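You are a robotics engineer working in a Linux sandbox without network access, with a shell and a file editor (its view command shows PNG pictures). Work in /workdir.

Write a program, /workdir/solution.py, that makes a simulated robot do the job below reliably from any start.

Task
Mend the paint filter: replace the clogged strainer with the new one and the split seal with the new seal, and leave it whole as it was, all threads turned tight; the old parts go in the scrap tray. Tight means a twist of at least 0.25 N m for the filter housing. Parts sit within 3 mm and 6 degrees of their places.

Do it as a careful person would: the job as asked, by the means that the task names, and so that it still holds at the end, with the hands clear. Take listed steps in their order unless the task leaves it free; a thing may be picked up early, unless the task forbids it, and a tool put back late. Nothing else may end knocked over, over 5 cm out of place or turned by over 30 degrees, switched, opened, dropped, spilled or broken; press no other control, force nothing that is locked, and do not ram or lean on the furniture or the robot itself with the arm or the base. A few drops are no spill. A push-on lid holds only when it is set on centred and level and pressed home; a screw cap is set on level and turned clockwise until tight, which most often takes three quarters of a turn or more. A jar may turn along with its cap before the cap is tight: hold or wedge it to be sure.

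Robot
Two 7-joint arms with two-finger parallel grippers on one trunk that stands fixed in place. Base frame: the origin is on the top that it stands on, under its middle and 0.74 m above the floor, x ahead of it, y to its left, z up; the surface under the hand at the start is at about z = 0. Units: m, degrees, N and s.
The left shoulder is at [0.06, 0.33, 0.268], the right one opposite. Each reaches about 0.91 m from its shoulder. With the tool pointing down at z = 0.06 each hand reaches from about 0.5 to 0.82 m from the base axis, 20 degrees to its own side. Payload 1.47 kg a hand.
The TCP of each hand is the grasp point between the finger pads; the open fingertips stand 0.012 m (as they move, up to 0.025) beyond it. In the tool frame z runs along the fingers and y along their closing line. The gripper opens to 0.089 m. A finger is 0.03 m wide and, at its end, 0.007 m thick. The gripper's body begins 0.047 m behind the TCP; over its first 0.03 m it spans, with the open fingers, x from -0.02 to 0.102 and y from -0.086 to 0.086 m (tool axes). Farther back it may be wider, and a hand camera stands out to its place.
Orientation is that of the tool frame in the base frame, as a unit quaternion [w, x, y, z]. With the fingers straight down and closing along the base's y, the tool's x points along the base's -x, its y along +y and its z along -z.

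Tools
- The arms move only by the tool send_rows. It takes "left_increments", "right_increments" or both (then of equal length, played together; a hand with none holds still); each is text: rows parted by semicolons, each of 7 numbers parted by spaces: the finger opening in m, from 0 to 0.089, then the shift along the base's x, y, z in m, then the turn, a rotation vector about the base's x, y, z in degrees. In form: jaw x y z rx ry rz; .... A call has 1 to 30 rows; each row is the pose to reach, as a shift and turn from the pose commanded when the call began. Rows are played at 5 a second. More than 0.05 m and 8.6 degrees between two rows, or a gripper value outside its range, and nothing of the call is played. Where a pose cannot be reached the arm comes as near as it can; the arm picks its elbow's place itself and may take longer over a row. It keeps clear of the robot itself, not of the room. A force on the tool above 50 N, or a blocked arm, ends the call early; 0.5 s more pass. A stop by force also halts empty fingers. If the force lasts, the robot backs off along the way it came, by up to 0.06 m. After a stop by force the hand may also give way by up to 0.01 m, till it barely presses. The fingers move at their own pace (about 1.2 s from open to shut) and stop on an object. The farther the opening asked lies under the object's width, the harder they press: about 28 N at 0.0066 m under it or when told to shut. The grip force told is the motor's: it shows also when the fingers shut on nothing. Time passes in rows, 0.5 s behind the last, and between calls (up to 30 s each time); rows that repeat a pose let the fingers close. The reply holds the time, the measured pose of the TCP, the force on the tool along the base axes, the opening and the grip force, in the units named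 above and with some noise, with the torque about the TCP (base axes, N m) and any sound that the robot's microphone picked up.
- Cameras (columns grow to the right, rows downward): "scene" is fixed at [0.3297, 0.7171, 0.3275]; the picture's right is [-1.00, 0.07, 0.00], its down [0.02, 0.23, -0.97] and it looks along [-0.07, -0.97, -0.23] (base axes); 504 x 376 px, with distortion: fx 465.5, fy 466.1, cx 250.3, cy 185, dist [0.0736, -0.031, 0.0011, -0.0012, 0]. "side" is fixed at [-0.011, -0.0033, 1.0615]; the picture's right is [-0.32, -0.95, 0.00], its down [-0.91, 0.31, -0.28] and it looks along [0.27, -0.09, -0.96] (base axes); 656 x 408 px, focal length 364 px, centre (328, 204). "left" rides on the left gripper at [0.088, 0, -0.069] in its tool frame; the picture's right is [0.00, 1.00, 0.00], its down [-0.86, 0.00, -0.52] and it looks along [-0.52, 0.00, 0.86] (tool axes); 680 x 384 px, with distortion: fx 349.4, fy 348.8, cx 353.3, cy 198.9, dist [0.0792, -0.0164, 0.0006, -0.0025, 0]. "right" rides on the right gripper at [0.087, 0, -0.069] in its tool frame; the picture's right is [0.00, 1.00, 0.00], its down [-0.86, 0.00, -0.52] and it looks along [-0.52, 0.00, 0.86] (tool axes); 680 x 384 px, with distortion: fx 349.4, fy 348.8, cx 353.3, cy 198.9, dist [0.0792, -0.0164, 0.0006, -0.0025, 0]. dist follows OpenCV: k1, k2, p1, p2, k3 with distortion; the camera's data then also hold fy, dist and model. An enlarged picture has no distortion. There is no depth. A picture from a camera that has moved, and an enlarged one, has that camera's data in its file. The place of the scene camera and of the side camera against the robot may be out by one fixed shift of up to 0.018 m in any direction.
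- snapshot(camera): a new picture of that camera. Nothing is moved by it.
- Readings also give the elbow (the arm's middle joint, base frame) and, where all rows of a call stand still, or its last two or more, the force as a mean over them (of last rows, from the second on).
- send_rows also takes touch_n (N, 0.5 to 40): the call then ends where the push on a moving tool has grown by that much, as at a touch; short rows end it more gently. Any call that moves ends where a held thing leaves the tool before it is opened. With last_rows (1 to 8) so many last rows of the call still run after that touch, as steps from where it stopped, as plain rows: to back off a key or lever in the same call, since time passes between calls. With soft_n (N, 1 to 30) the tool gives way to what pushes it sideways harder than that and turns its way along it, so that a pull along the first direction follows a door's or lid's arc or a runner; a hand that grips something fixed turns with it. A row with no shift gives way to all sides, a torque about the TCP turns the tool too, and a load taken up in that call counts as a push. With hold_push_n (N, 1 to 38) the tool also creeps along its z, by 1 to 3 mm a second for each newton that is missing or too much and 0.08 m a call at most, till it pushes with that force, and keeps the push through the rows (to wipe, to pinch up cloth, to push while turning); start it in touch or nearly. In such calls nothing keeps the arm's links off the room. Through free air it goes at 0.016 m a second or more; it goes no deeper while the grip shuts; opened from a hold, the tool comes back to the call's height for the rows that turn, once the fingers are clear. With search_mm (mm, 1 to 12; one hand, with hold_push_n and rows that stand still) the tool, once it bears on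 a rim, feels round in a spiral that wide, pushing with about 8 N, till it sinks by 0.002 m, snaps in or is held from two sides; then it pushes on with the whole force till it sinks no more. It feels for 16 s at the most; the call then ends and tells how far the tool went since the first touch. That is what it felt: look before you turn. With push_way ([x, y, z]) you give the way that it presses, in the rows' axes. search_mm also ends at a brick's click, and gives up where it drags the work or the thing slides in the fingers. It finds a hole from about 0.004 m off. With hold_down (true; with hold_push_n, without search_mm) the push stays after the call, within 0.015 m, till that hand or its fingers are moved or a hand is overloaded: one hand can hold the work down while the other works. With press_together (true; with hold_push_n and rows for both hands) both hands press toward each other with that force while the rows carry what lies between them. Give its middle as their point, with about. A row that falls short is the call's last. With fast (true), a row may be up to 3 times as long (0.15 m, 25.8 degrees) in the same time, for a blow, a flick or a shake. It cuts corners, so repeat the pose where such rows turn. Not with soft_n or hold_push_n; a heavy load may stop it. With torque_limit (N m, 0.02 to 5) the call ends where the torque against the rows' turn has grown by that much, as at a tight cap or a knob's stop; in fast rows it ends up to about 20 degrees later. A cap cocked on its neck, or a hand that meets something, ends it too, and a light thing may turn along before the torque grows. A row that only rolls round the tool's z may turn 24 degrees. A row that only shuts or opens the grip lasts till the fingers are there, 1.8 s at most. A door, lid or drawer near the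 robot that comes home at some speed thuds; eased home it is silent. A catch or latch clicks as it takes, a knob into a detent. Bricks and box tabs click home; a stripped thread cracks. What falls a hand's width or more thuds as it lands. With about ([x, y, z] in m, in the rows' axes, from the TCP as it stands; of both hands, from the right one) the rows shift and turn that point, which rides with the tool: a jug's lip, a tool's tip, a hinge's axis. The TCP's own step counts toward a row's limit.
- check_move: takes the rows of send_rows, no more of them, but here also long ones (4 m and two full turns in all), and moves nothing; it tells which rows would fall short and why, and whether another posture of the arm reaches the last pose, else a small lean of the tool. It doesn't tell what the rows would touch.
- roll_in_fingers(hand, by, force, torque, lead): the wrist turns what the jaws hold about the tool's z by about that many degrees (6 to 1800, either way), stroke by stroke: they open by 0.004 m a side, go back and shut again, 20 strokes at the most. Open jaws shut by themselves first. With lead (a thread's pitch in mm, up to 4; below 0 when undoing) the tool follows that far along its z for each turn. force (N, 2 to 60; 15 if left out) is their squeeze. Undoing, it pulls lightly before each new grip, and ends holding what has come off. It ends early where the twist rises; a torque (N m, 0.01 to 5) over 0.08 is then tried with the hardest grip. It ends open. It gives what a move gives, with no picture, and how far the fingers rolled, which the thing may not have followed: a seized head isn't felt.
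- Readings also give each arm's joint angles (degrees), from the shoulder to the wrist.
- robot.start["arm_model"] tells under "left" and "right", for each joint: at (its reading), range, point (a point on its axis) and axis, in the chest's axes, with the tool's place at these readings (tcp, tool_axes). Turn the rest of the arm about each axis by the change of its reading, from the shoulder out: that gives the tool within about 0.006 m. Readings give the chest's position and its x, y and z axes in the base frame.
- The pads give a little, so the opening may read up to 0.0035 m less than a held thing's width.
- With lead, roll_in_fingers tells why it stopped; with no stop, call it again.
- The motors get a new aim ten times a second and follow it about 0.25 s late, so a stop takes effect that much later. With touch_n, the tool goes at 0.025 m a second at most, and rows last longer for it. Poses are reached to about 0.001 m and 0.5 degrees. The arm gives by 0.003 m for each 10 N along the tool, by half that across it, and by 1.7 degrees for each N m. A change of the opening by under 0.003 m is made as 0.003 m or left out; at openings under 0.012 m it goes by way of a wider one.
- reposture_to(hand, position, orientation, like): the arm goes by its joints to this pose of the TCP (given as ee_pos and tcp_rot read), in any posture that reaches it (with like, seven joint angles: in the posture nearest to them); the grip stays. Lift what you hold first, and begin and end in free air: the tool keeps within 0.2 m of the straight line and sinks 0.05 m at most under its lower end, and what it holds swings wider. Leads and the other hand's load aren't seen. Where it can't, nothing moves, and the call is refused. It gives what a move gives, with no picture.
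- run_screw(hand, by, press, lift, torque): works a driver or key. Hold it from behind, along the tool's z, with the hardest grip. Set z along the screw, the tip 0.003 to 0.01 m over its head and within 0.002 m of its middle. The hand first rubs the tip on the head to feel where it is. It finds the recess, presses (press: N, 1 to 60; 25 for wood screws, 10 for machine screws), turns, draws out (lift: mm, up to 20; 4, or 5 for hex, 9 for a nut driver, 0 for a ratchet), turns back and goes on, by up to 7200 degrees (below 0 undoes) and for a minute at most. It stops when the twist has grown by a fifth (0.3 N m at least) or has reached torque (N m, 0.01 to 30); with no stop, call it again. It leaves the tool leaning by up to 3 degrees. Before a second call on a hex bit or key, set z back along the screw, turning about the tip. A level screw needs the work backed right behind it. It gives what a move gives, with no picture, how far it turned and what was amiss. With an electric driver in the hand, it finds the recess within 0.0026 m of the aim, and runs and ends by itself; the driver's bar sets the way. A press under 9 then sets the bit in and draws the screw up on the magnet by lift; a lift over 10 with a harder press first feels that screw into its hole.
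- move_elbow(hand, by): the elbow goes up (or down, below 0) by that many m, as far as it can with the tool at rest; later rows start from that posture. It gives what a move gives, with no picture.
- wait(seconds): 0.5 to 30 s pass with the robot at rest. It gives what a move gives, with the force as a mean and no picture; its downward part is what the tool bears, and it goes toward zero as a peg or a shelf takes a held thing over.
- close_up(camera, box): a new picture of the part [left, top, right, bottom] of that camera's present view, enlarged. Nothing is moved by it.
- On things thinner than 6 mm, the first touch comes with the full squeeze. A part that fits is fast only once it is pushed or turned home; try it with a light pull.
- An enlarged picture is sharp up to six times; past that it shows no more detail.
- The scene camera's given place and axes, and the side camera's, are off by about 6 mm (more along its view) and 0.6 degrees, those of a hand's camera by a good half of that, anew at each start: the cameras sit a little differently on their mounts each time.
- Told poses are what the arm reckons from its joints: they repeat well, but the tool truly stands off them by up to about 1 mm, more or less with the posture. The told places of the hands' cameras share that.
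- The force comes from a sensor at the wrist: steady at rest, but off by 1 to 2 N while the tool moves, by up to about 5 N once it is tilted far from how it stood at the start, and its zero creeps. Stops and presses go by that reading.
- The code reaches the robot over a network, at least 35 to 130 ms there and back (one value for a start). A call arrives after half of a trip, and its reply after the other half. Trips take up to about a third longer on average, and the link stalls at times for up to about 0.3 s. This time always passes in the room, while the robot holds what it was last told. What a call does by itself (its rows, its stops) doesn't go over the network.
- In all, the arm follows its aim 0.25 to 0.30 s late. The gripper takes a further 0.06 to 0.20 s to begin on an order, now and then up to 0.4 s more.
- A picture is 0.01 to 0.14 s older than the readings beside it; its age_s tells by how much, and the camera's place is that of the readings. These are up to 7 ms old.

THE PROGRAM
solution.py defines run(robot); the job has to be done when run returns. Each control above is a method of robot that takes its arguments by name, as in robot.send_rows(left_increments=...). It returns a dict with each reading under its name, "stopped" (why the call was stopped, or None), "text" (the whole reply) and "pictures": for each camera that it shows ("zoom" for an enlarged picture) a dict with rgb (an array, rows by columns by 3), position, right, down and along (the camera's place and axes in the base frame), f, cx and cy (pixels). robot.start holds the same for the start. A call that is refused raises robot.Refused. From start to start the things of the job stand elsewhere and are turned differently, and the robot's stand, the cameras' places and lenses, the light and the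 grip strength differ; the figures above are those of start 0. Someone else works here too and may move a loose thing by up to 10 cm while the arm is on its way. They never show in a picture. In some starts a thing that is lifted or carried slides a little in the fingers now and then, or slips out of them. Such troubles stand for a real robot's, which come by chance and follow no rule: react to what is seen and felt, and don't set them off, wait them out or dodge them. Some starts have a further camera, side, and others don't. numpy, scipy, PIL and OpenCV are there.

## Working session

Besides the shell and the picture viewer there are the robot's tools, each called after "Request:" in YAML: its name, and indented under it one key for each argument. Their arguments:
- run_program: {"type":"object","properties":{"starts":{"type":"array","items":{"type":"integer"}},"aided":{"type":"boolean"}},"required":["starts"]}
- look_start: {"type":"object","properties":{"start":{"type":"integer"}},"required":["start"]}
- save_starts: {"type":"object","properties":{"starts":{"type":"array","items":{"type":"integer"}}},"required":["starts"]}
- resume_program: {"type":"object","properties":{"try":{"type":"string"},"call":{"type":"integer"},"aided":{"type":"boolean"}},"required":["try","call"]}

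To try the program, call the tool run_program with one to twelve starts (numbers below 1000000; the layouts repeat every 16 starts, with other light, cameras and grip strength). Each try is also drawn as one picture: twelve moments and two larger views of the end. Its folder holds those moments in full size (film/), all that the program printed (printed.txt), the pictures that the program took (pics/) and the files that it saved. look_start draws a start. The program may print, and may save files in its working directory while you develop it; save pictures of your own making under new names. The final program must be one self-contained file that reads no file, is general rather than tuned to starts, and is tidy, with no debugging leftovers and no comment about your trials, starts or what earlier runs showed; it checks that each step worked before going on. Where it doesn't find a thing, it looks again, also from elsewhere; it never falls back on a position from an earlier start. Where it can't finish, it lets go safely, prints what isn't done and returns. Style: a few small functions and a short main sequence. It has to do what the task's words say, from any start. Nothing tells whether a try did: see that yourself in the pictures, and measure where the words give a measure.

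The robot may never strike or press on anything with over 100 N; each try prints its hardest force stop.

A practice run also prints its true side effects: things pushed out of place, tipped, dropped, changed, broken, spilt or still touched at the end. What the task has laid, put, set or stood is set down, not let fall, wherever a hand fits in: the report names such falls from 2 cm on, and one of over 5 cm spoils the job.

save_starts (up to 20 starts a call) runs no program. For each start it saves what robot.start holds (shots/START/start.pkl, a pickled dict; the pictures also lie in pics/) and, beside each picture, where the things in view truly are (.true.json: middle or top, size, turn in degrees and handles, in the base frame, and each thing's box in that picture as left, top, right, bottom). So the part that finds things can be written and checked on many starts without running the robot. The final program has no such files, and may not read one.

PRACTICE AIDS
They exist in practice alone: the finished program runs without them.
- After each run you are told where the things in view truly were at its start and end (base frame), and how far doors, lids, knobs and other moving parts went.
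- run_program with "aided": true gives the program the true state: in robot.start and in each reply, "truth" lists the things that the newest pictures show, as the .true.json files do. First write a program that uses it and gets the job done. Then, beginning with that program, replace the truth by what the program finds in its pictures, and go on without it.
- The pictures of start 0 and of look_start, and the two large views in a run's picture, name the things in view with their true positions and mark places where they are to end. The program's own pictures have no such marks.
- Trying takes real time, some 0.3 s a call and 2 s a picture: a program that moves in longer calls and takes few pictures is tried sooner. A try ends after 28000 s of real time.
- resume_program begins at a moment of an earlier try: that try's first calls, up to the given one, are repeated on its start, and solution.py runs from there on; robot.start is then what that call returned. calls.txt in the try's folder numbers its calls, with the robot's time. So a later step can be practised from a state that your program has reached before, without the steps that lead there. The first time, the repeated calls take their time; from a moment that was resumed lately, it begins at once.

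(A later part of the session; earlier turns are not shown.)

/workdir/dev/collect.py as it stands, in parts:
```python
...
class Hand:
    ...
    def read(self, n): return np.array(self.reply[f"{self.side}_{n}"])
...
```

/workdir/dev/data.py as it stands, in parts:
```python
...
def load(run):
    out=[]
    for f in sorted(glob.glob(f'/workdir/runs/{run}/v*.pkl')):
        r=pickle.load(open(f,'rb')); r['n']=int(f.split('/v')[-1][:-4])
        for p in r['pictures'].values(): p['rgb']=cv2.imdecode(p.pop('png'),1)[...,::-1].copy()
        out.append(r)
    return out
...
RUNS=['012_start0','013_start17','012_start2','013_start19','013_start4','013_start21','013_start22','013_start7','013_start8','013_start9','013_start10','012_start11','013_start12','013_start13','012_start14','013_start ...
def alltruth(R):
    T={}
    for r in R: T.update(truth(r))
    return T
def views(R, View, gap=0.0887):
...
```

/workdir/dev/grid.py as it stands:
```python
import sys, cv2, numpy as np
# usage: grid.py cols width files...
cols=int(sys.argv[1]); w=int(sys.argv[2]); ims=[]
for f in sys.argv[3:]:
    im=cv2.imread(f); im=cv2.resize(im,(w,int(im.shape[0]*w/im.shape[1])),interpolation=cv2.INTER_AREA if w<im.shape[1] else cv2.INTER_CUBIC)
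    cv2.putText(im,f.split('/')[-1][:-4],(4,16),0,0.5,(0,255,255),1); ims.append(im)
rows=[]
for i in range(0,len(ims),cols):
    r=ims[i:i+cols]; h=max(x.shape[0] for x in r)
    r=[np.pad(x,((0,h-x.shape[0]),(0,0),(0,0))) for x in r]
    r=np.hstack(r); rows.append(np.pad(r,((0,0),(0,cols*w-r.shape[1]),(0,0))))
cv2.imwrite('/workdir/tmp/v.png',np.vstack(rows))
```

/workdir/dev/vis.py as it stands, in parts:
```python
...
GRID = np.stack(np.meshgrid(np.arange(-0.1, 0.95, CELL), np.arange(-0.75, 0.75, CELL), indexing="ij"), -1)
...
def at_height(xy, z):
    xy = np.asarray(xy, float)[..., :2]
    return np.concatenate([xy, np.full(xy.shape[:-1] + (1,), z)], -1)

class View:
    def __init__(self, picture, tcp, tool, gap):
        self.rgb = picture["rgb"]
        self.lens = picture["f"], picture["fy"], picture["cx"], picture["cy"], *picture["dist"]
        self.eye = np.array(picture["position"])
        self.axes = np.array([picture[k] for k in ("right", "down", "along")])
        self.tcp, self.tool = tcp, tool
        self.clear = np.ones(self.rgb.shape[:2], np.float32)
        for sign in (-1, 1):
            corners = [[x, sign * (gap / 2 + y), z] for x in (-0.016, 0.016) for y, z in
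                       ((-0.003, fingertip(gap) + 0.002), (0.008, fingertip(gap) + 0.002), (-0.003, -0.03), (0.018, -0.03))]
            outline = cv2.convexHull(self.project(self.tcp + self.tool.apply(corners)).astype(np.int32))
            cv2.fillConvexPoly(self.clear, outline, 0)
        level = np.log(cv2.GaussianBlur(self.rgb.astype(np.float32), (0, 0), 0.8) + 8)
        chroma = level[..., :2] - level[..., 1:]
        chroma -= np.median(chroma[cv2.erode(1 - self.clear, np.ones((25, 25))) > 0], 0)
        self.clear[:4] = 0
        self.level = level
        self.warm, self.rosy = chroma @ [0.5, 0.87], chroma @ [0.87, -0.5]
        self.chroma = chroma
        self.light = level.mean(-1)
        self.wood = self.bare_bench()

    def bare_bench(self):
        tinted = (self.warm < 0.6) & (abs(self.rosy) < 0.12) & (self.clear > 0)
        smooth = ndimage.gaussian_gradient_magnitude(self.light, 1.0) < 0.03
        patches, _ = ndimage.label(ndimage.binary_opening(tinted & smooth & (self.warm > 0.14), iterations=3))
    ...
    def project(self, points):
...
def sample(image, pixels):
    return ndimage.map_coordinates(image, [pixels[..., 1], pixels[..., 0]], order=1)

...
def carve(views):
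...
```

View /workdir/tmp/v.png

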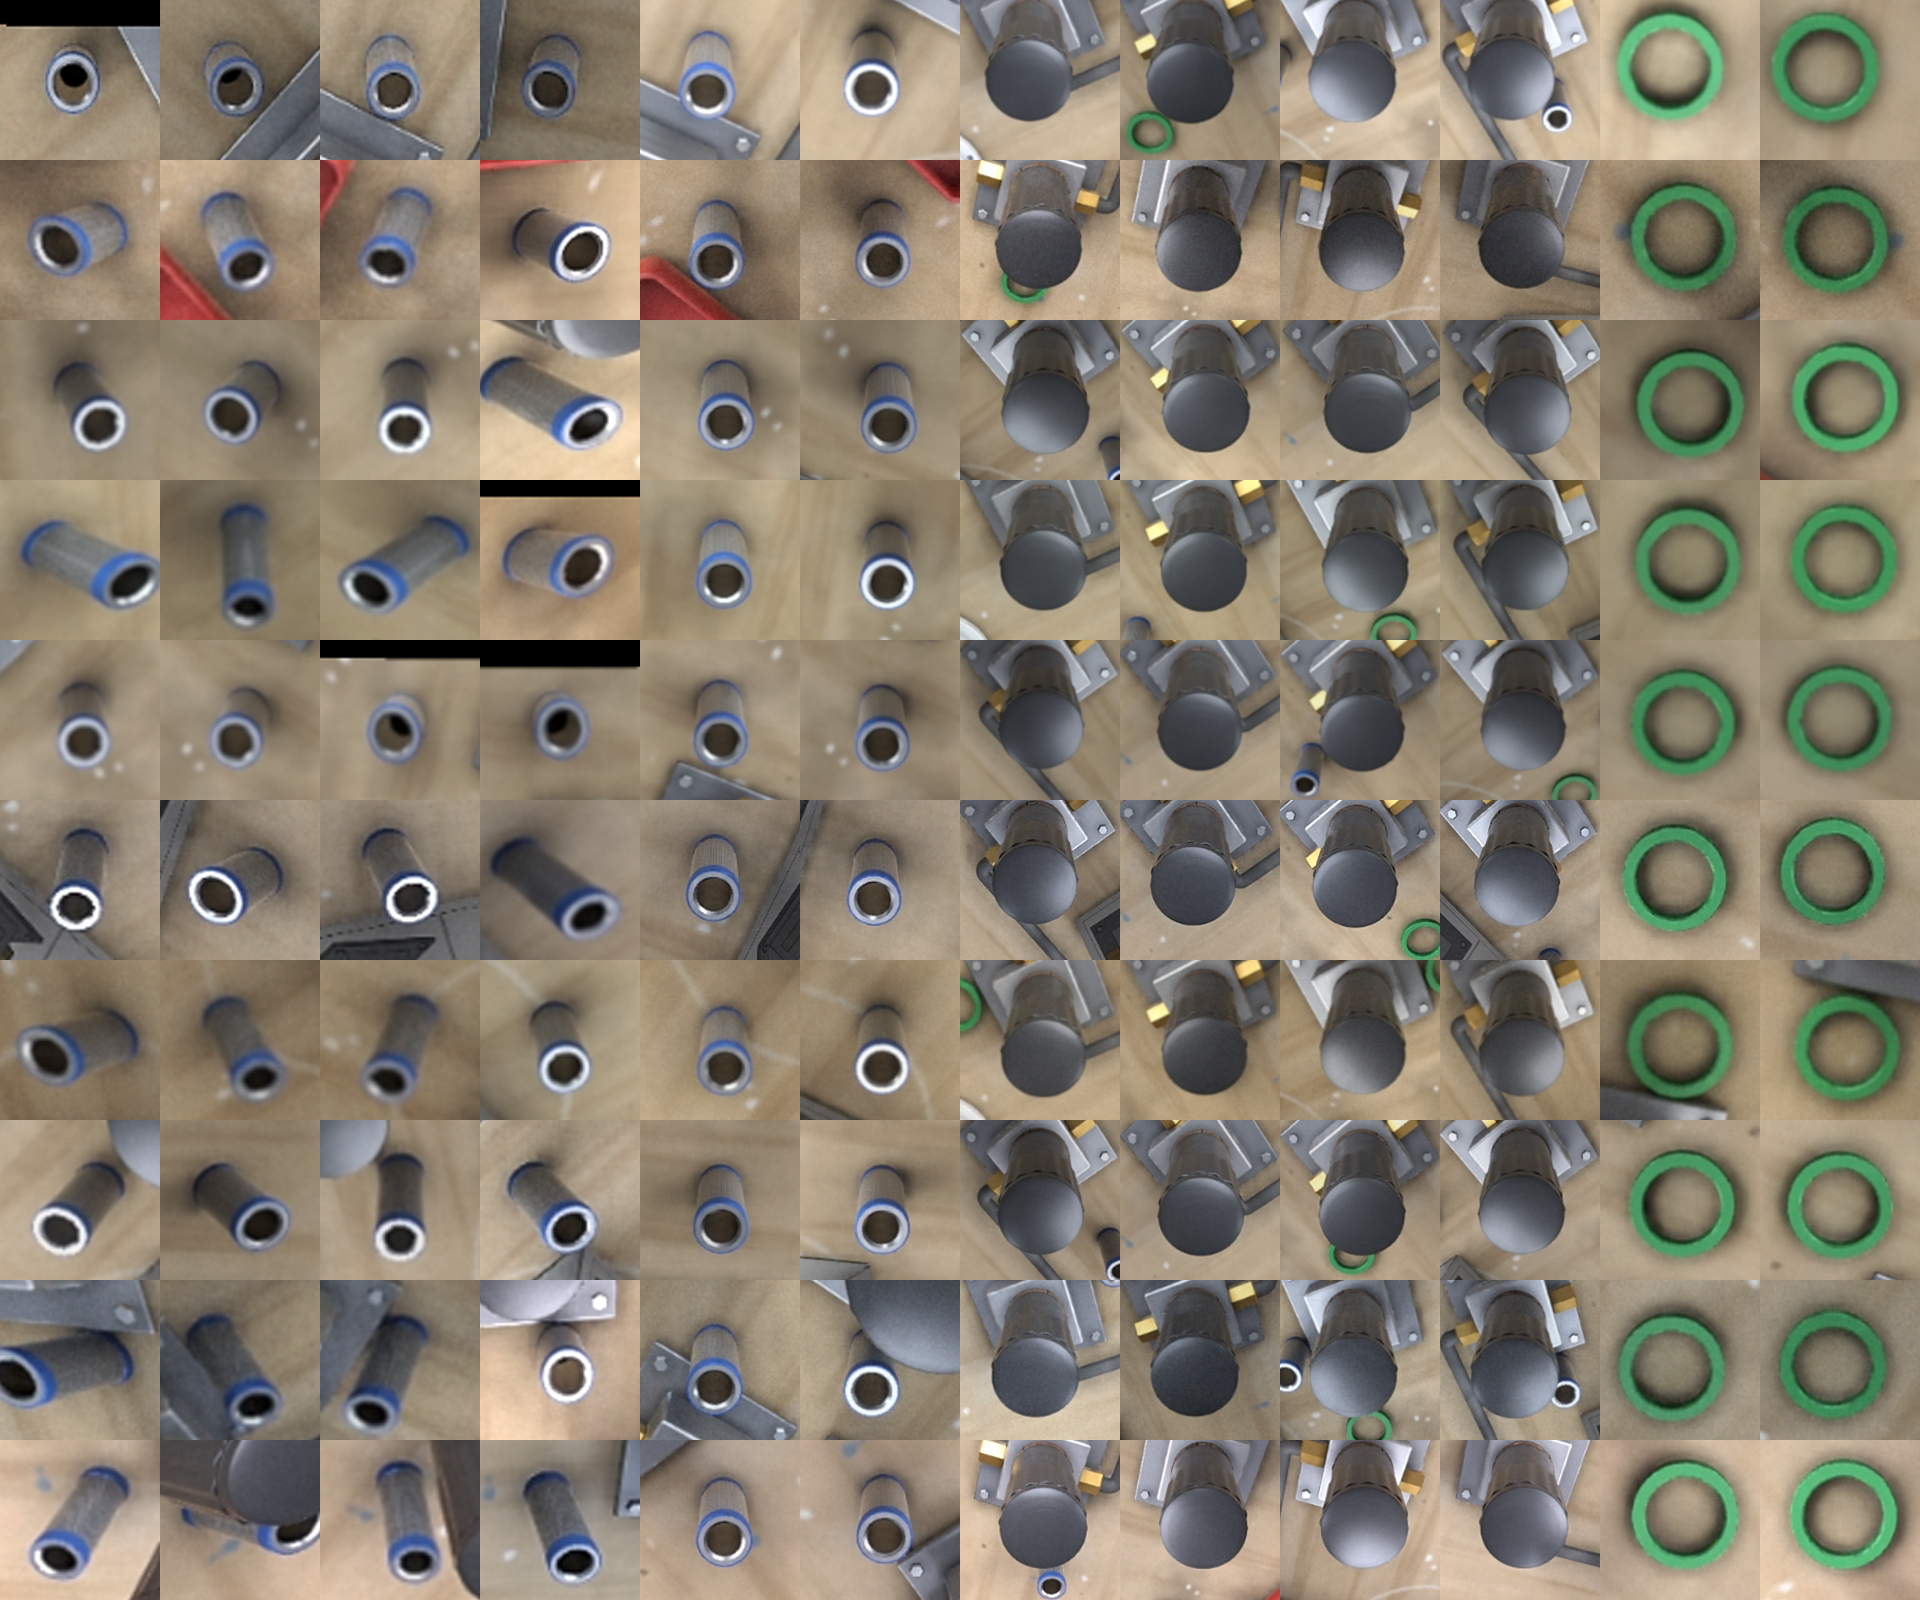

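```bash
cd /workdir/dev; python3 - <<'E'
s=open('vis.py').read()
s=s.replace('''        self.wood = self.bare_bench()
''','''        self.wood = self.bare_bench()
        bands = np.dstack([self.light, 1.5 * chroma])
        across, along = np.gradient(bands, axis=(1, 0))
        self.edges = (across * across).sum(-1), (across * along).sum(-1), (along * along).sum(-1)
''')
s+='''

UP = np.array([0.0, 0.0, 1.0])

def unit(vectors):
    return vectors / np.linalg.norm(vectors, axis=-1, keepdims=True)

def outline(shape, foot, axis, eye):
    """Points and tangents of the edges of a tube that a camera at eye sees."""
    radius, bore, low, high = shape
    level = (eye - foot) @ axis
    toward = eye - foot - level * axis
    front, side = unit(toward), np.cross(axis, unit(toward))
    limb = np.arccos(min(radius / np.linalg.norm(toward), 1))
    angles = np.radians(np.arange(-177, 180, 6))[:, None]
    out, round_ = np.cos(angles) * front + np.sin(angles) * side, np.cos(angles) * side - np.sin(angles) * front
    points, tangents = [], []
    for z, faces_us in ((low, level < low), (high, level > high)):
        shown = (abs(angles[:, 0]) < limb) | faces_us
        points.append(foot + z * axis + radius * out[shown])
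        tangents.append(round_[shown])
        if faces_us and bore:
            points.append(foot + z * axis + bore * out)
            tangents.append(round_)
    steps = np.arange(low + 0.002, high - 0.001, 0.003)[:, None]
    for sign in (-1, 1):
        points.append(foot + steps * axis + radius * (np.cos(limb) * front + sign * np.sin(limb) * side))
        tangents.append(np.tile(axis, (len(steps), 1)))
    return np.vstack(points), np.vstack(tangents)

def edge_score(view, points, tangents):
    pixels = view.project(points)
    x, y = np.moveaxis(unit(view.project(points + 1e-4 * tangents) - pixels), -1, 0)
    xx, xy, yy = (sample(image, pixels) for image in view.edges)
    across, along = xx * y * y - 2 * xy * x * y + yy * x * x, xx * x * x + 2 * xy * x * y + yy * y * y
    return (np.maximum(across - along, 0) ** 0.25 * sample(view.clear, pixels)).mean(-1)

def square(half, step):
    ticks = np.arange(-half, half + step / 2, step)
    return at_height(np.stack(np.meshgrid(ticks, ticks), -1).reshape(-1, 2), 0)

def fit(views, shape, foot, reach=0.008):
    for half, step in ((reach, 0.0005), (0.0005, 0.0001)):
        shifts = square(half, step)
        scores = 0
        for view in views:
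            points, tangents = outline(shape, foot, UP, view.eye)
            scores += edge_score(view, points + shifts[:, None], tangents) / len(views)
        foot = foot + shifts[scores.argmax()]
    return foot, scores.max()
'''
open('vis.py','w').write(s)
E
cat > /tmp/d.py <<'E'
import sys,time,pickle; sys.path.insert(0,'/workdir/dev')
from data import *
from vis import *
SH={'filter housing':((0.025,0,0.06,0.171),slice(10,14)),'new seal':((0.026,0.0195,0,0.009),slice(14,16)),'new strainer':((0.013,0.009,0,0.07),slice(16,18))}
D=[]
for run in RUNS:
    R=load(run); T=alltruth(R); V=views([R[0]]+R[11:],View); V=[None]*10+V
    line=''
    for n,(sh,sl) in SH.items():
        c=at_height(T[n]['centre'],0); P=[fit([v],sh,c) for v in V[sl]]
        m=np.mean([p for p,_ in P],0)
        line+=f" | {np.round((m-c)[:2]*1000,1)} "+' '.join(f"({b[0]:.1f},{b[1]:.1f})" for b in [v.tool.inv().apply(p-m)*1000 for v,(p,_) in zip(V[sl],P)][:(4 if 'hous' in n else 1)])+f" {min(s for _,s in P):.2f}"
    print(run[4:],line)
E
python3 /tmp/d.py
```

```text
start0  | [-0.6  0.3] (6.1,-6.3) (6.8,-6.3) (6.7,-5.4) (6.0,-5.7) 0.30 | [-0.6  1.1] (6.0,-6.2) 0.50 | [-0.9  0.7] (7.1,-5.2) 0.38
start17  | [-1.1  0.5] (1.2,-0.1) (2.1,-0.2) (1.6,-0.1) (2.1,0.2) 0.31 | [-1.9  0.7] (0.5,-0.5) 0.53 | [-1.8  1.7] (0.9,-0.2) 0.41
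start2  | [-0.2 -0.7] (1.3,3.5) (-1.1,2.9) (-0.4,3.6) (-1.0,4.6) 0.32 | [ 1.  -1.5] (-0.6,3.6) 0.54 | [ 1.  -1.1] (-0.3,3.4) 0.40
start19  | [-0.4  0.7] (0.5,2.5) (0.7,2.5) (0.5,2.4) (0.8,2.5) 0.33 | [0.  1.2] (-0.1,2.6) 0.52 | [0.8 1.1] (1.1,2.7) 0.41
start4  | [-0.3  0.8] (0.9,0.4) (0.3,0.3) (1.1,0.4) (0.3,0.5) 0.29 | [-0.4  1.3] (-0.8,0.4) 0.49 | [0.6 1.2] (-0.0,0.3) 0.38
start21  | [0.1 1.2] (4.0,-3.7) (4.3,-3.2) (3.9,-3.0) (3.6,-3.2) 0.32 | [0.3 1.8] (2.2,-3.3) 0.52 | [0.7 1.4] (3.6,-3.6) 0.42
start22  | [ 0.  -1.1] (-3.5,1.2) (-2.7,1.5) (-3.1,1.7) (-3.2,1.8) 0.32 | [-0.2 -1.9] (-3.5,1.5) 0.51 | [ 0.8 -0.5] (-2.2,1.4) 0.37
start7  | [-1.1  0.1] (-1.2,0.6) (-2.2,0.3) (-1.3,-0.2) (-1.3,0.3) 0.32 | [-0.8 -0. ] (-2.6,0.3) 0.54 | [0.4 0.2] (-1.9,0.5) 0.41
start8  | [-2.5  0.2] (-2.7,-1.6) (-1.8,-2.7) (-2.6,-3.5) (0.1,-2.6) 0.35 | [-1.5  0.3] (-2.0,-3.2) 0.57 | [-1.5 -0.3] (-1.6,-2.8) 0.45
start9  | [-0.4 -0.8] (5.2,1.2) (4.3,1.3) (4.8,1.0) (4.5,1.0) 0.32 | [-0.6 -0.4] (3.3,1.2) 0.51 | [-1.  -0.5] (3.7,0.9) 0.37
start10  | [ 0.8 -0. ] (-1.4,2.4) (-1.7,2.4) (-1.6,2.3) (-1.5,2.2) 0.34 | [ 0.8 -0.8] (-1.1,2.4) 0.55 | [0.8 0. ] (-0.8,2.4) 0.43
start11  | [-0.   0.8] (0.7,1.2) (0.3,1.1) (0.8,1.3) (0.2,1.2) 0.30 | [0.2 1. ] (1.3,2.0) 0.50 | [0.3 2.3] (1.2,1.7) 0.37
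start12  | [ 0.6 -0.2] (-3.3,-3.6) (-3.5,-3.3) (-3.4,-3.6) (-3.5,-3.4) 0.34 | [0.9 0.2] (-3.3,-4.2) 0.53 | [ 1.2 -0.3] (-2.9,-3.7) 0.40
start13  | [-0.3 -0.1] (2.2,1.6) (2.1,1.7) (2.3,1.7) (2.1,1.8) 0.35 | [-0.1  0.2] (2.3,2.0) 0.55 | [-1.  -0.2] (3.1,2.0) 0.42
start14  | [0.5 0.5] (0.7,0.3) (1.2,0.0) (0.8,0.1) (1.4,0.1) 0.32 | [0.8 0.2] (-0.6,0.2) 0.51 | [-0.4  1.5] (0.3,-0.2) 0.38
start15  | [ 0.4 -0.2] (3.7,-2.1) (3.6,-1.9) (3.1,-2.3) (3.7,-2.4) 0.34 | [ 0.3 -0.9] (2.2,-2.8) 0.52 | [0.2 0.3] (2.5,-2.1) 0.43
```

```bash
cd /workdir/dev; cat >> vis.py <<'E'

def cue(view, colour):
    red, green = np.moveaxis(view.chroma, -1, 0)
    strength = {"red": (red - green - 0.3) / 0.3, "green": np.minimum(-red, green) / 0.15 - 0.3,
                "blue": np.minimum(-red, -green) / 0.08 - 0.5,
                "dark": np.minimum((np.percentile(view.light, 75) - view.light) / 0.3 - 0.5, 3 - np.hypot(red, green) / 0.08)}[colour]
    return np.clip(strength, 0, 1)

def circle(radius, z, count=8):
    angles = np.arange(count) * 2 * np.pi / count
    return np.c_[radius * np.cos(angles), radius * np.sin(angles), np.full(count, z)]

def colour_score(views, colour, inside, outside, feet):
    total, weight = 0, 0.7
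    for view in views:
        image = cue(view, colour)
        on, off = view.project(feet[:, None] + inside), view.project(feet[:, None] + outside)
        shown = sample(view.clear, on).mean(-1) > 0.9
        total += shown * (sample(cv2.dilate(image, np.ones((3, 3))), on).mean(-1) - sample(image, off).mean(-1))
        weight += shown
    return total / weight
E
cat > /tmp/e.py <<'E'
import sys,time,pickle; sys.path.insert(0,'/workdir/dev')
from data import *
from vis import *
M={'filter housing':('dark',np.vstack([circle(.012,z,4) for z in(.07,.1,.13,.16)]),np.vstack([circle(.05,.17),circle(.06,.11)])),
'new seal':('green',circle(.023,.007,12),np.vstack([circle(.008,.007,4),circle(.04,.007,8)])),
'new strainer':('blue',np.vstack([circle(.012,.066,8),circle(.012,.003,4)]),np.vstack([circle(.03,.066,8),circle(.03,0,4)]))}
import glob
for run in RUNS:
    R=load(run); T=alltruth(R); V=views(R[:11],View); H=carve(V); t=time.time()
    line=''
    feet=at_height(GRID[H>0],0); feet=feet[(feet[:,0]>0.05)&(feet[:,0]<0.8)&(abs(feet[:,1])<0.6)]
    for n,(col,a,b) in M.items():
        s=colour_score(V,col,a,b,feet); c=at_height(T[n]['centre'],0); d=np.linalg.norm(feet-c,axis=1)
        k=np.argmax(s*(d>0.04))
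        line+=f" | {d[s.argmax()]*1000:5.1f} {s[d<0.015].max():.2f} vs {s[k]:.2f} at {np.round(feet[k,:2],2)}"
    print(run[4:],line,round(time.time()-t,1))
E
python3 /tmp/e.py
```

```text
start0  |  11.2 0.60 vs 0.44 at [ 0.45 -0.49] |   5.4 0.65 vs 0.16 at [0.69 0.13] |   8.2 0.16 vs 0.12 at [ 0.52 -0.41] 1.1
start17  |  15.8 0.59 vs 0.41 at [0.63 0.23] |   5.1 0.87 vs 0.23 at [ 0.56 -0.03] |   2.2 0.25 vs 0.10 at [0.72 0.1 ] 0.9
start2  |   8.6 0.63 vs 0.56 at [ 0.3 -0.3] |   2.2 0.88 vs 0.23 at [0.49 0.33] |   8.1 0.24 vs 0.11 at [ 0.12 -0.54] 1.0
start19  |  10.0 0.66 vs 0.46 at [ 0.47 -0.44] |   2.0 0.88 vs 0.16 at [0.62 0.02] |   3.6 0.37 vs 0.05 at [ 0.64 -0.59] 1.1
start4  |   5.8 0.67 vs 0.58 at [ 0.31 -0.29] |   3.2 0.86 vs 0.17 at [0.48 0.15] | 782.7 0.11 vs 0.11 at [ 0.12 -0.53] 1.0
start21  |  10.2 0.61 vs 0.57 at [0.36 0.13] |   3.2 0.86 vs 0.30 at [ 0.78 -0.09] |   7.6 0.18 vs 0.14 at [ 0.12 -0.53] 1.1
start22  |  14.1 0.65 vs 0.45 at [ 0.47 -0.44] |   3.2 0.67 vs 0.17 at [ 0.69 -0.1 ] |   2.8 0.18 vs 0.09 at [ 0.77 -0.42] 1.2
start7  |  27.5 0.63 vs 0.60 at [0.35 0.13] |   0.0 0.72 vs 0.14 at [0.37 0.17] |   2.2 0.20 vs 0.12 at [ 0.31 -0.49] 1.0
start8  |  10.2 0.66 vs 0.56 at [0.35 0.13] |   5.0 0.73 vs 0.17 at [ 0.42 -0.02] |   6.3 0.23 vs 0.10 at [ 0.12 -0.53] 1.0
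start9  |  11.2 0.57 vs 0.51 at [0.23 0.39] |   4.1 0.87 vs 0.18 at [0.47 0.45] |   1.4 0.21 vs 0.15 at [0.7 0.3] 1.1
start10  |  18.0 0.66 vs 0.41 at [ 0.47 -0.45] |   5.1 0.89 vs 0.24 at [ 0.65 -0.44] |   4.1 0.13 vs 0.08 at [ 0.49 -0.52] 1.2
start11  |  17.0 0.65 vs 0.48 at [ 0.41 -0.16] |   3.0 0.90 vs 0.21 at [0.43 0.05] |   1.0 0.22 vs 0.11 at [ 0.72 -0.08] 1.0
start12  |  18.0 0.67 vs 0.47 at [0.57 0.23] |   4.0 0.85 vs 0.15 at [0.68 0.14] |  10.4 0.20 vs 0.11 at [ 0.66 -0.59] 1.1
start13  |   7.1 0.52 vs 0.50 at [0.33 0.39] |   1.4 0.90 vs 0.21 at [ 0.38 -0.  ] |   5.0 0.32 vs 0.13 at [0.75 0.29] 1.0
start14  |  10.0 0.55 vs 0.49 at [0.74 0.27] |   1.4 0.56 vs 0.15 at [0.53 0.18] |   8.6 0.12 vs 0.09 at [0.7  0.29] 1.1
start15  |  15.8 0.58 vs 0.47 at [0.17 0.35] |   3.2 0.74 vs 0.20 at [0.4  0.46] |   6.4 0.16 vs 0.13 at [0.65 0.31] 1.1
```

```bash
cd /workdir/dev; cat > /tmp/e.py <<'E'
import sys,time,pickle; sys.path.insert(0,'/workdir/dev')
from data import *
from vis import *
SH={'filter housing':(0.025,0,0.06,0.171),'new seal':(0.026,0.0195,0,0.009),'new strainer':(0.013,0.009,0,0.07)}
M={'filter housing':('dark',np.vstack([circle(.018,z,4) for z in(.07,.1,.13,.16,.17)]),np.vstack([circle(.04,.17),circle(.05,.12)])),
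'new seal':('green',circle(.023,.007,12),np.vstack([circle(.008,.007,4),circle(.04,.007,8)])),
'new strainer':('blue',np.vstack([circle(.012,.066,8),circle(.012,.003,4)]),np.vstack([circle(.03,.066,8),circle(.03,0,4)]))}
def efit(v,shape,foot):
    p,t=outline(shape,foot,UP,v.eye); sh=square(0.016,0.001)
    s=edge_score(v,p+sh[:,None],t); return foot+sh[s.argmax()],s.max()
for run in RUNS+['011_start%d'%i for i in range(0)]:
    R=load(run); T=alltruth(R); V=views(R[:11],View); H=carve(V); t=time.time()
    line=''
    ok=(H>0)&(ndimage.uniform_filter((H==0)*1.0,41)>0.15)
    feet=at_height(GRID[ok],0); feet=feet[(feet[:,0]>0.05)&(feet[:,0]<0.8)&(abs(feet[:,1])<0.6)]
    for n,(col,a,b) in M.items():
        s=colour_score(V,col,a,b,feet); c=at_height(T[n]['centre'],0); out=[]
        for k in range(6):
            f=feet[s.argmax()]; cs=s.max(); s=s*(np.linalg.norm(feet-f,axis=1)>0.04)
            F=[efit(v,SH[n],f) for v in V if sample(v.clear,v.project(f+a)).mean()>0.9]
            if not F: continue
            e=np.sum([x[1] for x in F])/(len(F)+0.3); m=np.median([x[0] for x in F],0)
            out.append((np.linalg.norm(m-c),cs,e))
        g=[o for o in out if o[0]<0.02]; w=[o for o in out if o[0]>0.04]
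        g=max(g,key=lambda o:o[1]*o[2]**2); w=max(w,key=lambda o:o[1]*o[2]**2)
        line+=f" | {g[0]*1000:4.1f} {g[1]:.2f} {g[2]:.2f} vs {w[1]:.2f} {w[2]:.2f} x{g[1]*g[2]**2/(w[1]*w[2]**2):4.1f}"
    print(run[4:].ljust(8),line,round(time.time()-t,1))
E
python3 /tmp/e.py
```

```text
start0    |  3.6 0.53 0.34 vs 0.35 0.16 x 7.1 |  6.3 0.65 0.49 vs 0.08 0.17 x72.3 |  2.8 0.16 0.42 vs 0.09 0.17 x11.2 3.0
start17   |  3.6 0.50 0.32 vs 0.29 0.14 x 9.3 |  4.2 0.87 0.49 vs 0.19 0.13 x64.5 |  2.9 0.25 0.45 vs 0.10 0.17 x17.7 2.7
start2    |  4.5 0.54 0.33 vs 0.39 0.17 x 5.0 |  1.8 0.88 0.49 vs 0.16 0.16 x53.8 |  1.1 0.24 0.43 vs 0.05 0.15 x35.4 3.3
start19   |  2.5 0.59 0.32 vs 0.35 0.16 x 6.6 |  2.0 0.88 0.50 vs 0.06 0.15 x155.5 |  3.2 0.37 0.40 vs 0.05 0.17 x45.1 3.0
start4    |  2.0 0.55 0.32 vs 0.38 0.18 x 4.4 |  0.0 0.86 0.50 vs 0.18 0.12 x85.0 |  2.0 0.11 0.35 vs 0.05 0.17 x 8.7 3.4
start21   |  2.1 0.49 0.33 vs 0.39 0.17 x 4.7 |  5.0 0.86 0.51 vs 0.07 0.15 x132.9 |  2.1 0.18 0.46 vs 0.09 0.17 x14.9 3.5
start22   |  1.0 0.60 0.33 vs 0.28 0.15 x10.2 |  1.0 0.67 0.40 vs 0.19 0.19 x16.4 |  2.8 0.18 0.40 vs 0.06 0.15 x21.4 3.2
start7    |  1.5 0.55 0.32 vs 0.40 0.17 x 4.5 |  2.0 0.72 0.43 vs 0.08 0.16 x65.2 |  2.1 0.20 0.47 vs 0.07 0.18 x20.7 3.7
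start8    |  3.4 0.52 0.31 vs 0.36 0.18 x 4.7 |  6.5 0.73 0.45 vs 0.10 0.12 x100.2 |  3.5 0.23 0.41 vs 0.09 0.17 x15.5 3.6
start9    |  4.1 0.49 0.35 vs 0.34 0.16 x 6.7 |  2.5 0.87 0.50 vs 0.17 0.13 x73.9 |  3.0 0.21 0.42 vs 0.13 0.17 x10.2 3.2
start10   |  2.1 0.57 0.32 vs 0.33 0.15 x 8.4 |  2.9 0.89 0.51 vs 0.20 0.13 x67.7 |  1.0 0.13 0.38 vs 0.06 0.17 x 9.6 3.2
start11   |  1.0 0.57 0.34 vs 0.36 0.17 x 6.2 |  1.5 0.90 0.50 vs 0.21 0.15 x44.7 |  1.4 0.22 0.37 vs 0.11 0.14 x12.5 3.3
start12   |  0.7 0.63 0.33 vs 0.33 0.15 x 8.9 |  1.5 0.85 0.52 vs 0.13 0.13 x104.6 |  1.1 0.20 0.43 vs 0.10 0.18 x11.3 3.3
start13   |  3.6 0.46 0.33 vs 0.25 0.17 x 6.8 |  3.2 0.90 0.54 vs 0.22 0.16 x47.9 |  2.8 0.32 0.42 vs 0.12 0.16 x18.3 3.3
start14   |  0.5 0.46 0.34 vs 0.38 0.14 x 6.8 |  1.1 0.56 0.36 vs 0.13 0.14 x26.2 |  3.4 0.12 0.35 vs 0.08 0.15 x 8.8 3.2
start15   |  6.7 0.52 0.36 vs 0.39 0.15 x 7.2 |  2.8 0.74 0.50 vs 0.09 0.16 x79.8 |  4.2 0.16 0.42 vs 0.08 0.15 x14.9 3.0
```

```bash
cd /workdir/dev; cat vis.py; ls ../runs/006_start5 ../runs/007_start5 ../runs/008_start5 | head -70
```

```text
import cv2
import numpy as np
from scipy import ndimage, optimize
from scipy.spatial.transform import Rotation

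CELL = 0.005
GRID = np.stack(np.meshgrid(np.arange(-0.1, 0.95, CELL), np.arange(-0.75, 0.75, CELL), indexing="ij"), -1)

def fingertip(gap):
    return np.sqrt(0.055 ** 2 - (gap / 2 - 0.009) ** 2) - 0.030

def at_height(xy, z):
    xy = np.asarray(xy, float)[..., :2]
    return np.concatenate([xy, np.full(xy.shape[:-1] + (1,), z)], -1)

class View:
    def __init__(self, picture, tcp, tool, gap):
        self.rgb = picture["rgb"]
        self.lens = picture["f"], picture["fy"], picture["cx"], picture["cy"], *picture["dist"]
        self.eye = np.array(picture["position"])
        self.axes = np.array([picture[k] for k in ("right", "down", "along")])
        self.tcp, self.tool = tcp, tool
        self.clear = np.ones(self.rgb.shape[:2], np.float32)
        for sign in (-1, 1):
            corners = [[x, sign * (gap / 2 + y), z] for x in (-0.016, 0.016) for y, z in
                       ((-0.003, fingertip(gap) + 0.002), (0.008, fingertip(gap) + 0.002), (-0.003, -0.03), (0.018, -0.03))]
            outline = cv2.convexHull(self.project(self.tcp + self.tool.apply(corners)).astype(np.int32))
            cv2.fillConvexPoly(self.clear, outline, 0)
        level = np.log(cv2.GaussianBlur(self.rgb.astype(np.float32), (0, 0), 0.8) + 8)
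        chroma = level[..., :2] - level[..., 1:]
        chroma -= np.median(chroma[cv2.erode(1 - self.clear, np.ones((25, 25))) > 0], 0)
        self.clear[:4] = 0
        self.level = level
        self.warm, self.rosy = chroma @ [0.5, 0.87], chroma @ [0.87, -0.5]
        self.chroma = chroma
        self.light = level.mean(-1)
        self.wood = self.bare_bench()
        bands = np.dstack([self.light, 1.5 * chroma])
        across, along = np.gradient(bands, axis=(1, 0))
        self.edges = (across * across).sum(-1), (across * along).sum(-1), (along * along).sum(-1)

    def bare_bench(self):
        tinted = (self.warm < 0.6) & (abs(self.rosy) < 0.12) & (self.clear > 0)
        smooth = ndimage.gaussian_gradient_magnitude(self.light, 1.0) < 0.03
        patches, _ = ndimage.label(ndimage.binary_opening(tinted & smooth & (self.warm > 0.14), iterations=3))
        sure = (np.bincount(patches.ravel()) > 1500)[patches] & (patches > 0)
        if not sure.any():
            return sure.astype(np.float32)
        pale = (self.warm > 0.04) & (self.light > np.median(self.light[sure]) - 0.1)
        bare = ndimage.binary_propagation(sure, mask=ndimage.binary_opening(tinted & smooth & (pale | (self.warm > 0.14)), iterations=3))
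        specks, _ = ndimage.label(~bare)
        return (bare | (np.bincount(specks.ravel()) < 120)[specks]).astype(np.float32) * self.clear

    def project(self, points):
        fx, fy, cx, cy, k1, k2, p1, p2, k3 = self.lens
        x, y, z = np.moveaxis((points - self.eye) @ self.axes.T, -1, 0)
        z = np.maximum(z, 0.01)
        x, y = np.clip(x / z, -1.6, 1.6), np.clip(y / z, -1.2, 1.2)
        r = x * x + y * y
        gain = 1 + r * (k1 + r * (k2 + r * k3))
        return np.stack([fx * (x * gain + 2 * p1 * x * y + p2 * (r + 2 * x * x)) + cx,
                         fy * (y * gain + 2 * p2 * x * y + p1 * (r + 2 * y * y)) + cy], -1)

def sample(image, pixels):
    return ndimage.map_coordinates(image, [pixels[..., 1], pixels[..., 0]], order=1)

LEVELS = np.r_[0:0.1:0.01, 0.1:0.42:0.02]
def carve(views):
    free = []
    for z in LEVELS:
        pixels = [view.project(at_height(GRID, z)) for view in views]
        bare = sum(sample(cv2.erode(view.wood, np.ones((5, 5))), at) > 0.5 for view, at in zip(views, pixels))
        seen = sum(sample(view.clear, at) > 0.5 for view, at in zip(views, pixels))
        free.append(bare >= np.clip(seen / 3, 1, 2))
    free = np.array(free)
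    free[:5] = np.logical_and.accumulate(free[4::-1])[::-1]
    return np.where(free.any(0), LEVELS[free.argmax(0)], 0.45)


UP = np.array([0.0, 0.0, 1.0])

def unit(vectors):
    return vectors / np.linalg.norm(vectors, axis=-1, keepdims=True)

def outline(shape, foot, axis, eye):
    """Points and tangents of the edges of a tube that a camera at eye sees."""
    radius, bore, low, high = shape
    level = (eye - foot) @ axis
    toward = eye - foot - level * axis
    front, side = unit(toward), np.cross(axis, unit(toward))
    limb = np.arccos(min(radius / np.linalg.norm(toward), 1))
    angles = np.radians(np.arange(-177, 180, 6))[:, None]
    out, round_ = np.cos(angles) * front + np.sin(angles) * side, np.cos(angles) * side - np.sin(angles) * front
    points, tangents = [], []
    for z, faces_us in ((low, level < low), (high, level > high)):
        shown = (abs(angles[:, 0]) < limb) | faces_us
        points.append(foot + z * axis + radius * out[shown])
        tangents.append(round_[shown])
        if faces_us and bore:
            points.append(foot + z * axis + bore * out)
            tangents.append(round_)
    steps = np.arange(low + 0.002, high - 0.001, 0.003)[:, None]
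    for sign in (-1, 1):
        points.append(foot + steps * axis + radius * (np.cos(limb) * front + sign * np.sin(limb) * side))
        tangents.append(np.tile(axis, (len(steps), 1)))
    return np.vstack(points), np.vstack(tangents)

def edge_score(view, points, tangents):
    pixels = view.project(points)
    x, y = np.moveaxis(unit(view.project(points + 1e-4 * tangents) - pixels), -1, 0)
    xx, xy, yy = (sample(image, pixels) for image in view.edges)
    across, along = xx * y * y - 2 * xy * x * y + yy * x * x, xx * x * x + 2 * xy * x * y + yy * y * y
    return (np.maximum(across - along, 0) ** 0.25 * sample(view.clear, pixels)).mean(-1)

def square(half, step):
    ticks = np.arange(-half, half + step / 2, step)
    return at_height(np.stack(np.meshgrid(ticks, ticks), -1).reshape(-1, 2), 0)

def fit(views, shape, foot, reach=0.008):
    for half, step in ((reach, 0.0005), (0.0005, 0.0001)):
        shifts = square(half, step)
        scores = 0
        for view in views:
            points, tangents = outline(shape, foot, UP, view.eye)
            scores += edge_score(view, points + shifts[:, None], tangents) / len(views)
        foot = foot + shifts[scores.argmax()]
    return foot, scores.max()

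def cue(view, colour):
    red, green = np.moveaxis(view.chroma, -1, 0)
    strength = {"red": (red - green - 0.3) / 0.3, "green": np.minimum(-red, green) / 0.15 - 0.3,
                "blue": np.minimum(-red, -green) / 0.08 - 0.5,
                "dark": np.minimum((np.percentile(view.light, 75) - view.light) / 0.3 - 0.5, 3 - np.hypot(red, green) / 0.08)}[colour]
    return np.clip(strength, 0, 1)

def circle(radius, z, count=8):
    angles = np.arange(count) * 2 * np.pi / count
    return np.c_[radius * np.cos(angles), radius * np.sin(angles), np.full(count, z)]

def colour_score(views, colour, inside, outside, feet):
    total, weight = 0, 0.7
    for view in views:
        image = cue(view, colour)
        on, off = view.project(feet[:, None] + inside), view.project(feet[:, None] + outside)
        shown = sample(view.clear, on).mean(-1) > 0.9
        total += shown * (sample(cv2.dilate(image, np.ones((3, 3))), on).mean(-1) - sample(image, off).mean(-1))
        weight += shown
    return total / weight
../runs/006_start5:
calls.txt
film
film.png
h1.pkl
h1.png
h5.pkl
h5.png
h6.pkl
h6.png
log.txt
pics
printed.txt
s1.pkl
s1.png
s2.pkl
s2.png
solution.py

../runs/007_start5:
calls.txt
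film
film.png
h1.pkl
h1.png
h2.pkl
h2.png
h3.pkl
h3.png
h4.pkl
h4.png
log.txt
pics
printed.txt
s1.pkl
s1.png
s2.pkl
s2.png
s3.pkl
s3.png
s4.pkl
s4.png
solution.py

../runs/008_start5:
calls.txt
core_in_hand.pkl
core_in_hand.png
film
film.png
h1.pkl
h1.png
h10.pkl
h10.png
h11.pkl
h11.png
h2.pkl
h2.png
h3.pkl
h3.png
h4.pkl
h4.png
h5.pkl
h5.png
h6.pkl
h6.png
h7.pkl
h7.png
h8.pkl
h8.png
```

```bash
cd /workdir/dev; cat > /tmp/f.py <<'E'
import sys,time,pickle; sys.path.insert(0,'/workdir/dev')
from data import *
from vis import *
S=[]
for run in RUNS:
    R=load(run); T=alltruth(R); V=views([R[0]]+R[11:],View); S.append((T,V))
print(R[0]['arm_model']['left']['range'])
def ev(n,sh,sl):
    sc=[];sp=[];bx=[]
    for T,V in S:
        c=at_height(T[n]['centre'],0); P=[fit([v],sh,c,0.009) for v in V[sl]]; m=np.mean([p for p,_ in P],0)
        B=np.array([v.tool.inv().apply(p-m)*1000 for v,(p,_) in zip(V[sl],P)]); sc.append(np.mean([s for _,s in P])); sp.append(B.std(0)[:2]); bx.append(B.mean(0)[0])
    return np.round(np.mean(sc),3),np.round(np.mean(sp,0),2),np.round(np.mean(bx),2)
for r in (0.024,0.0245,0.025,0.0255):
    for top in (0.166,0.169,0.172): print('housing',r,top,ev('filter housing',(r,0,0.06,top),slice(0,4)))
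for r,b in ((0.026,0.0195),(0.026,0.019),(0.026,0.0185),(0.026,0.020),(0.0255,0.019),(0.0265,0.019)): print('seal',r,b,ev('new seal',(r,b,0,0.009),slice(4,6)))
for r,b in ((0.013,0.009),(0.013,0.0085),(0.013,0.008),(0.013,0.0095),(0.0135,0.0085),(0.0125,0.0085)): print('str',r,b,ev('new strainer',(r,b,0,0.07),slice(6,8)))
E
python3 /tmp/f.py; python3 grid.py 3 640 ../runs/008_start5/core_in_hand.png ../runs/008_start5/old_seal_in_hand.png ../runs/008_start5/h{2,4,7,11}.png
```

```text
[[-175.0, 175.0], [-116.0, 118.0], [-175.0, 175.0], [-3.0, 181.0], [-175.0, 175.0], [-95.0, 178.0], [-175.0, 175.0]]
housing 0.024 0.166 (np.float64(0.288), array([1.21, 0.94]), np.float64(1.49))
housing 0.024 0.169 (np.float64(0.307), array([0.93, 0.65]), np.float64(2.0))
housing 0.024 0.172 (np.float64(0.324), array([0.77, 0.57]), np.float64(1.98))
housing 0.0245 0.166 (np.float64(0.311), array([0.89, 0.65]), np.float64(0.55))
housing 0.0245 0.169 (np.float64(0.329), array([0.71, 0.53]), np.float64(0.67))
housing 0.0245 0.172 (np.float64(0.344), array([0.38, 0.27]), np.float64(1.28))
housing 0.025 0.166 (np.float64(0.332), array([0.45, 0.38]), np.float64(-0.97))
housing 0.025 0.169 (np.float64(0.344), array([0.3 , 0.21]), np.float64(-0.07))
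housing 0.025 0.172 (np.float64(0.345), array([0.38, 0.25]), np.float64(1.35))
housing 0.0255 0.166 (np.float64(0.341), array([0.36, 0.16]), np.float64(-1.47))
housing 0.0255 0.169 (np.float64(0.34), array([0.3 , 0.23]), np.float64(-0.07))
housing 0.0255 0.172 (np.float64(0.327), array([0.36, 0.3 ]), np.float64(1.24))
seal 0.026 0.0195 (np.float64(0.528), array([0., 0.]), np.float64(0.22))
seal 0.026 0.019 (np.float64(0.537), array([0., 0.]), np.float64(0.39))
seal 0.026 0.0185 (np.float64(0.538), array([0., 0.]), np.float64(0.6))
seal 0.026 0.02 (np.float64(0.512), array([0., 0.]), np.float64(0.1))
seal 0.0255 0.019 (np.float64(0.535), array([0., 0.]), np.float64(0.57))
seal 0.0265 0.019 (np.float64(0.523), array([0., 0.]), np.float64(0.26))
str 0.013 0.009 (np.float64(0.413), array([0., 0.]), np.float64(0.87))
str 0.013 0.0085 (np.float64(0.412), array([0., 0.]), np.float64(0.92))
str 0.013 0.008 (np.float64(0.394), array([0., 0.]), np.float64(0.77))
str 0.013 0.0095 (np.float64(0.399), array([0., 0.]), np.float64(0.87))
str 0.0135 0.0085 (np.float64(0.416), array([0., 0.]), np.float64(1.07))
str 0.0125 0.0085 (np.float64(0.406), array([0., 0.]), np.float64(1.06))
```

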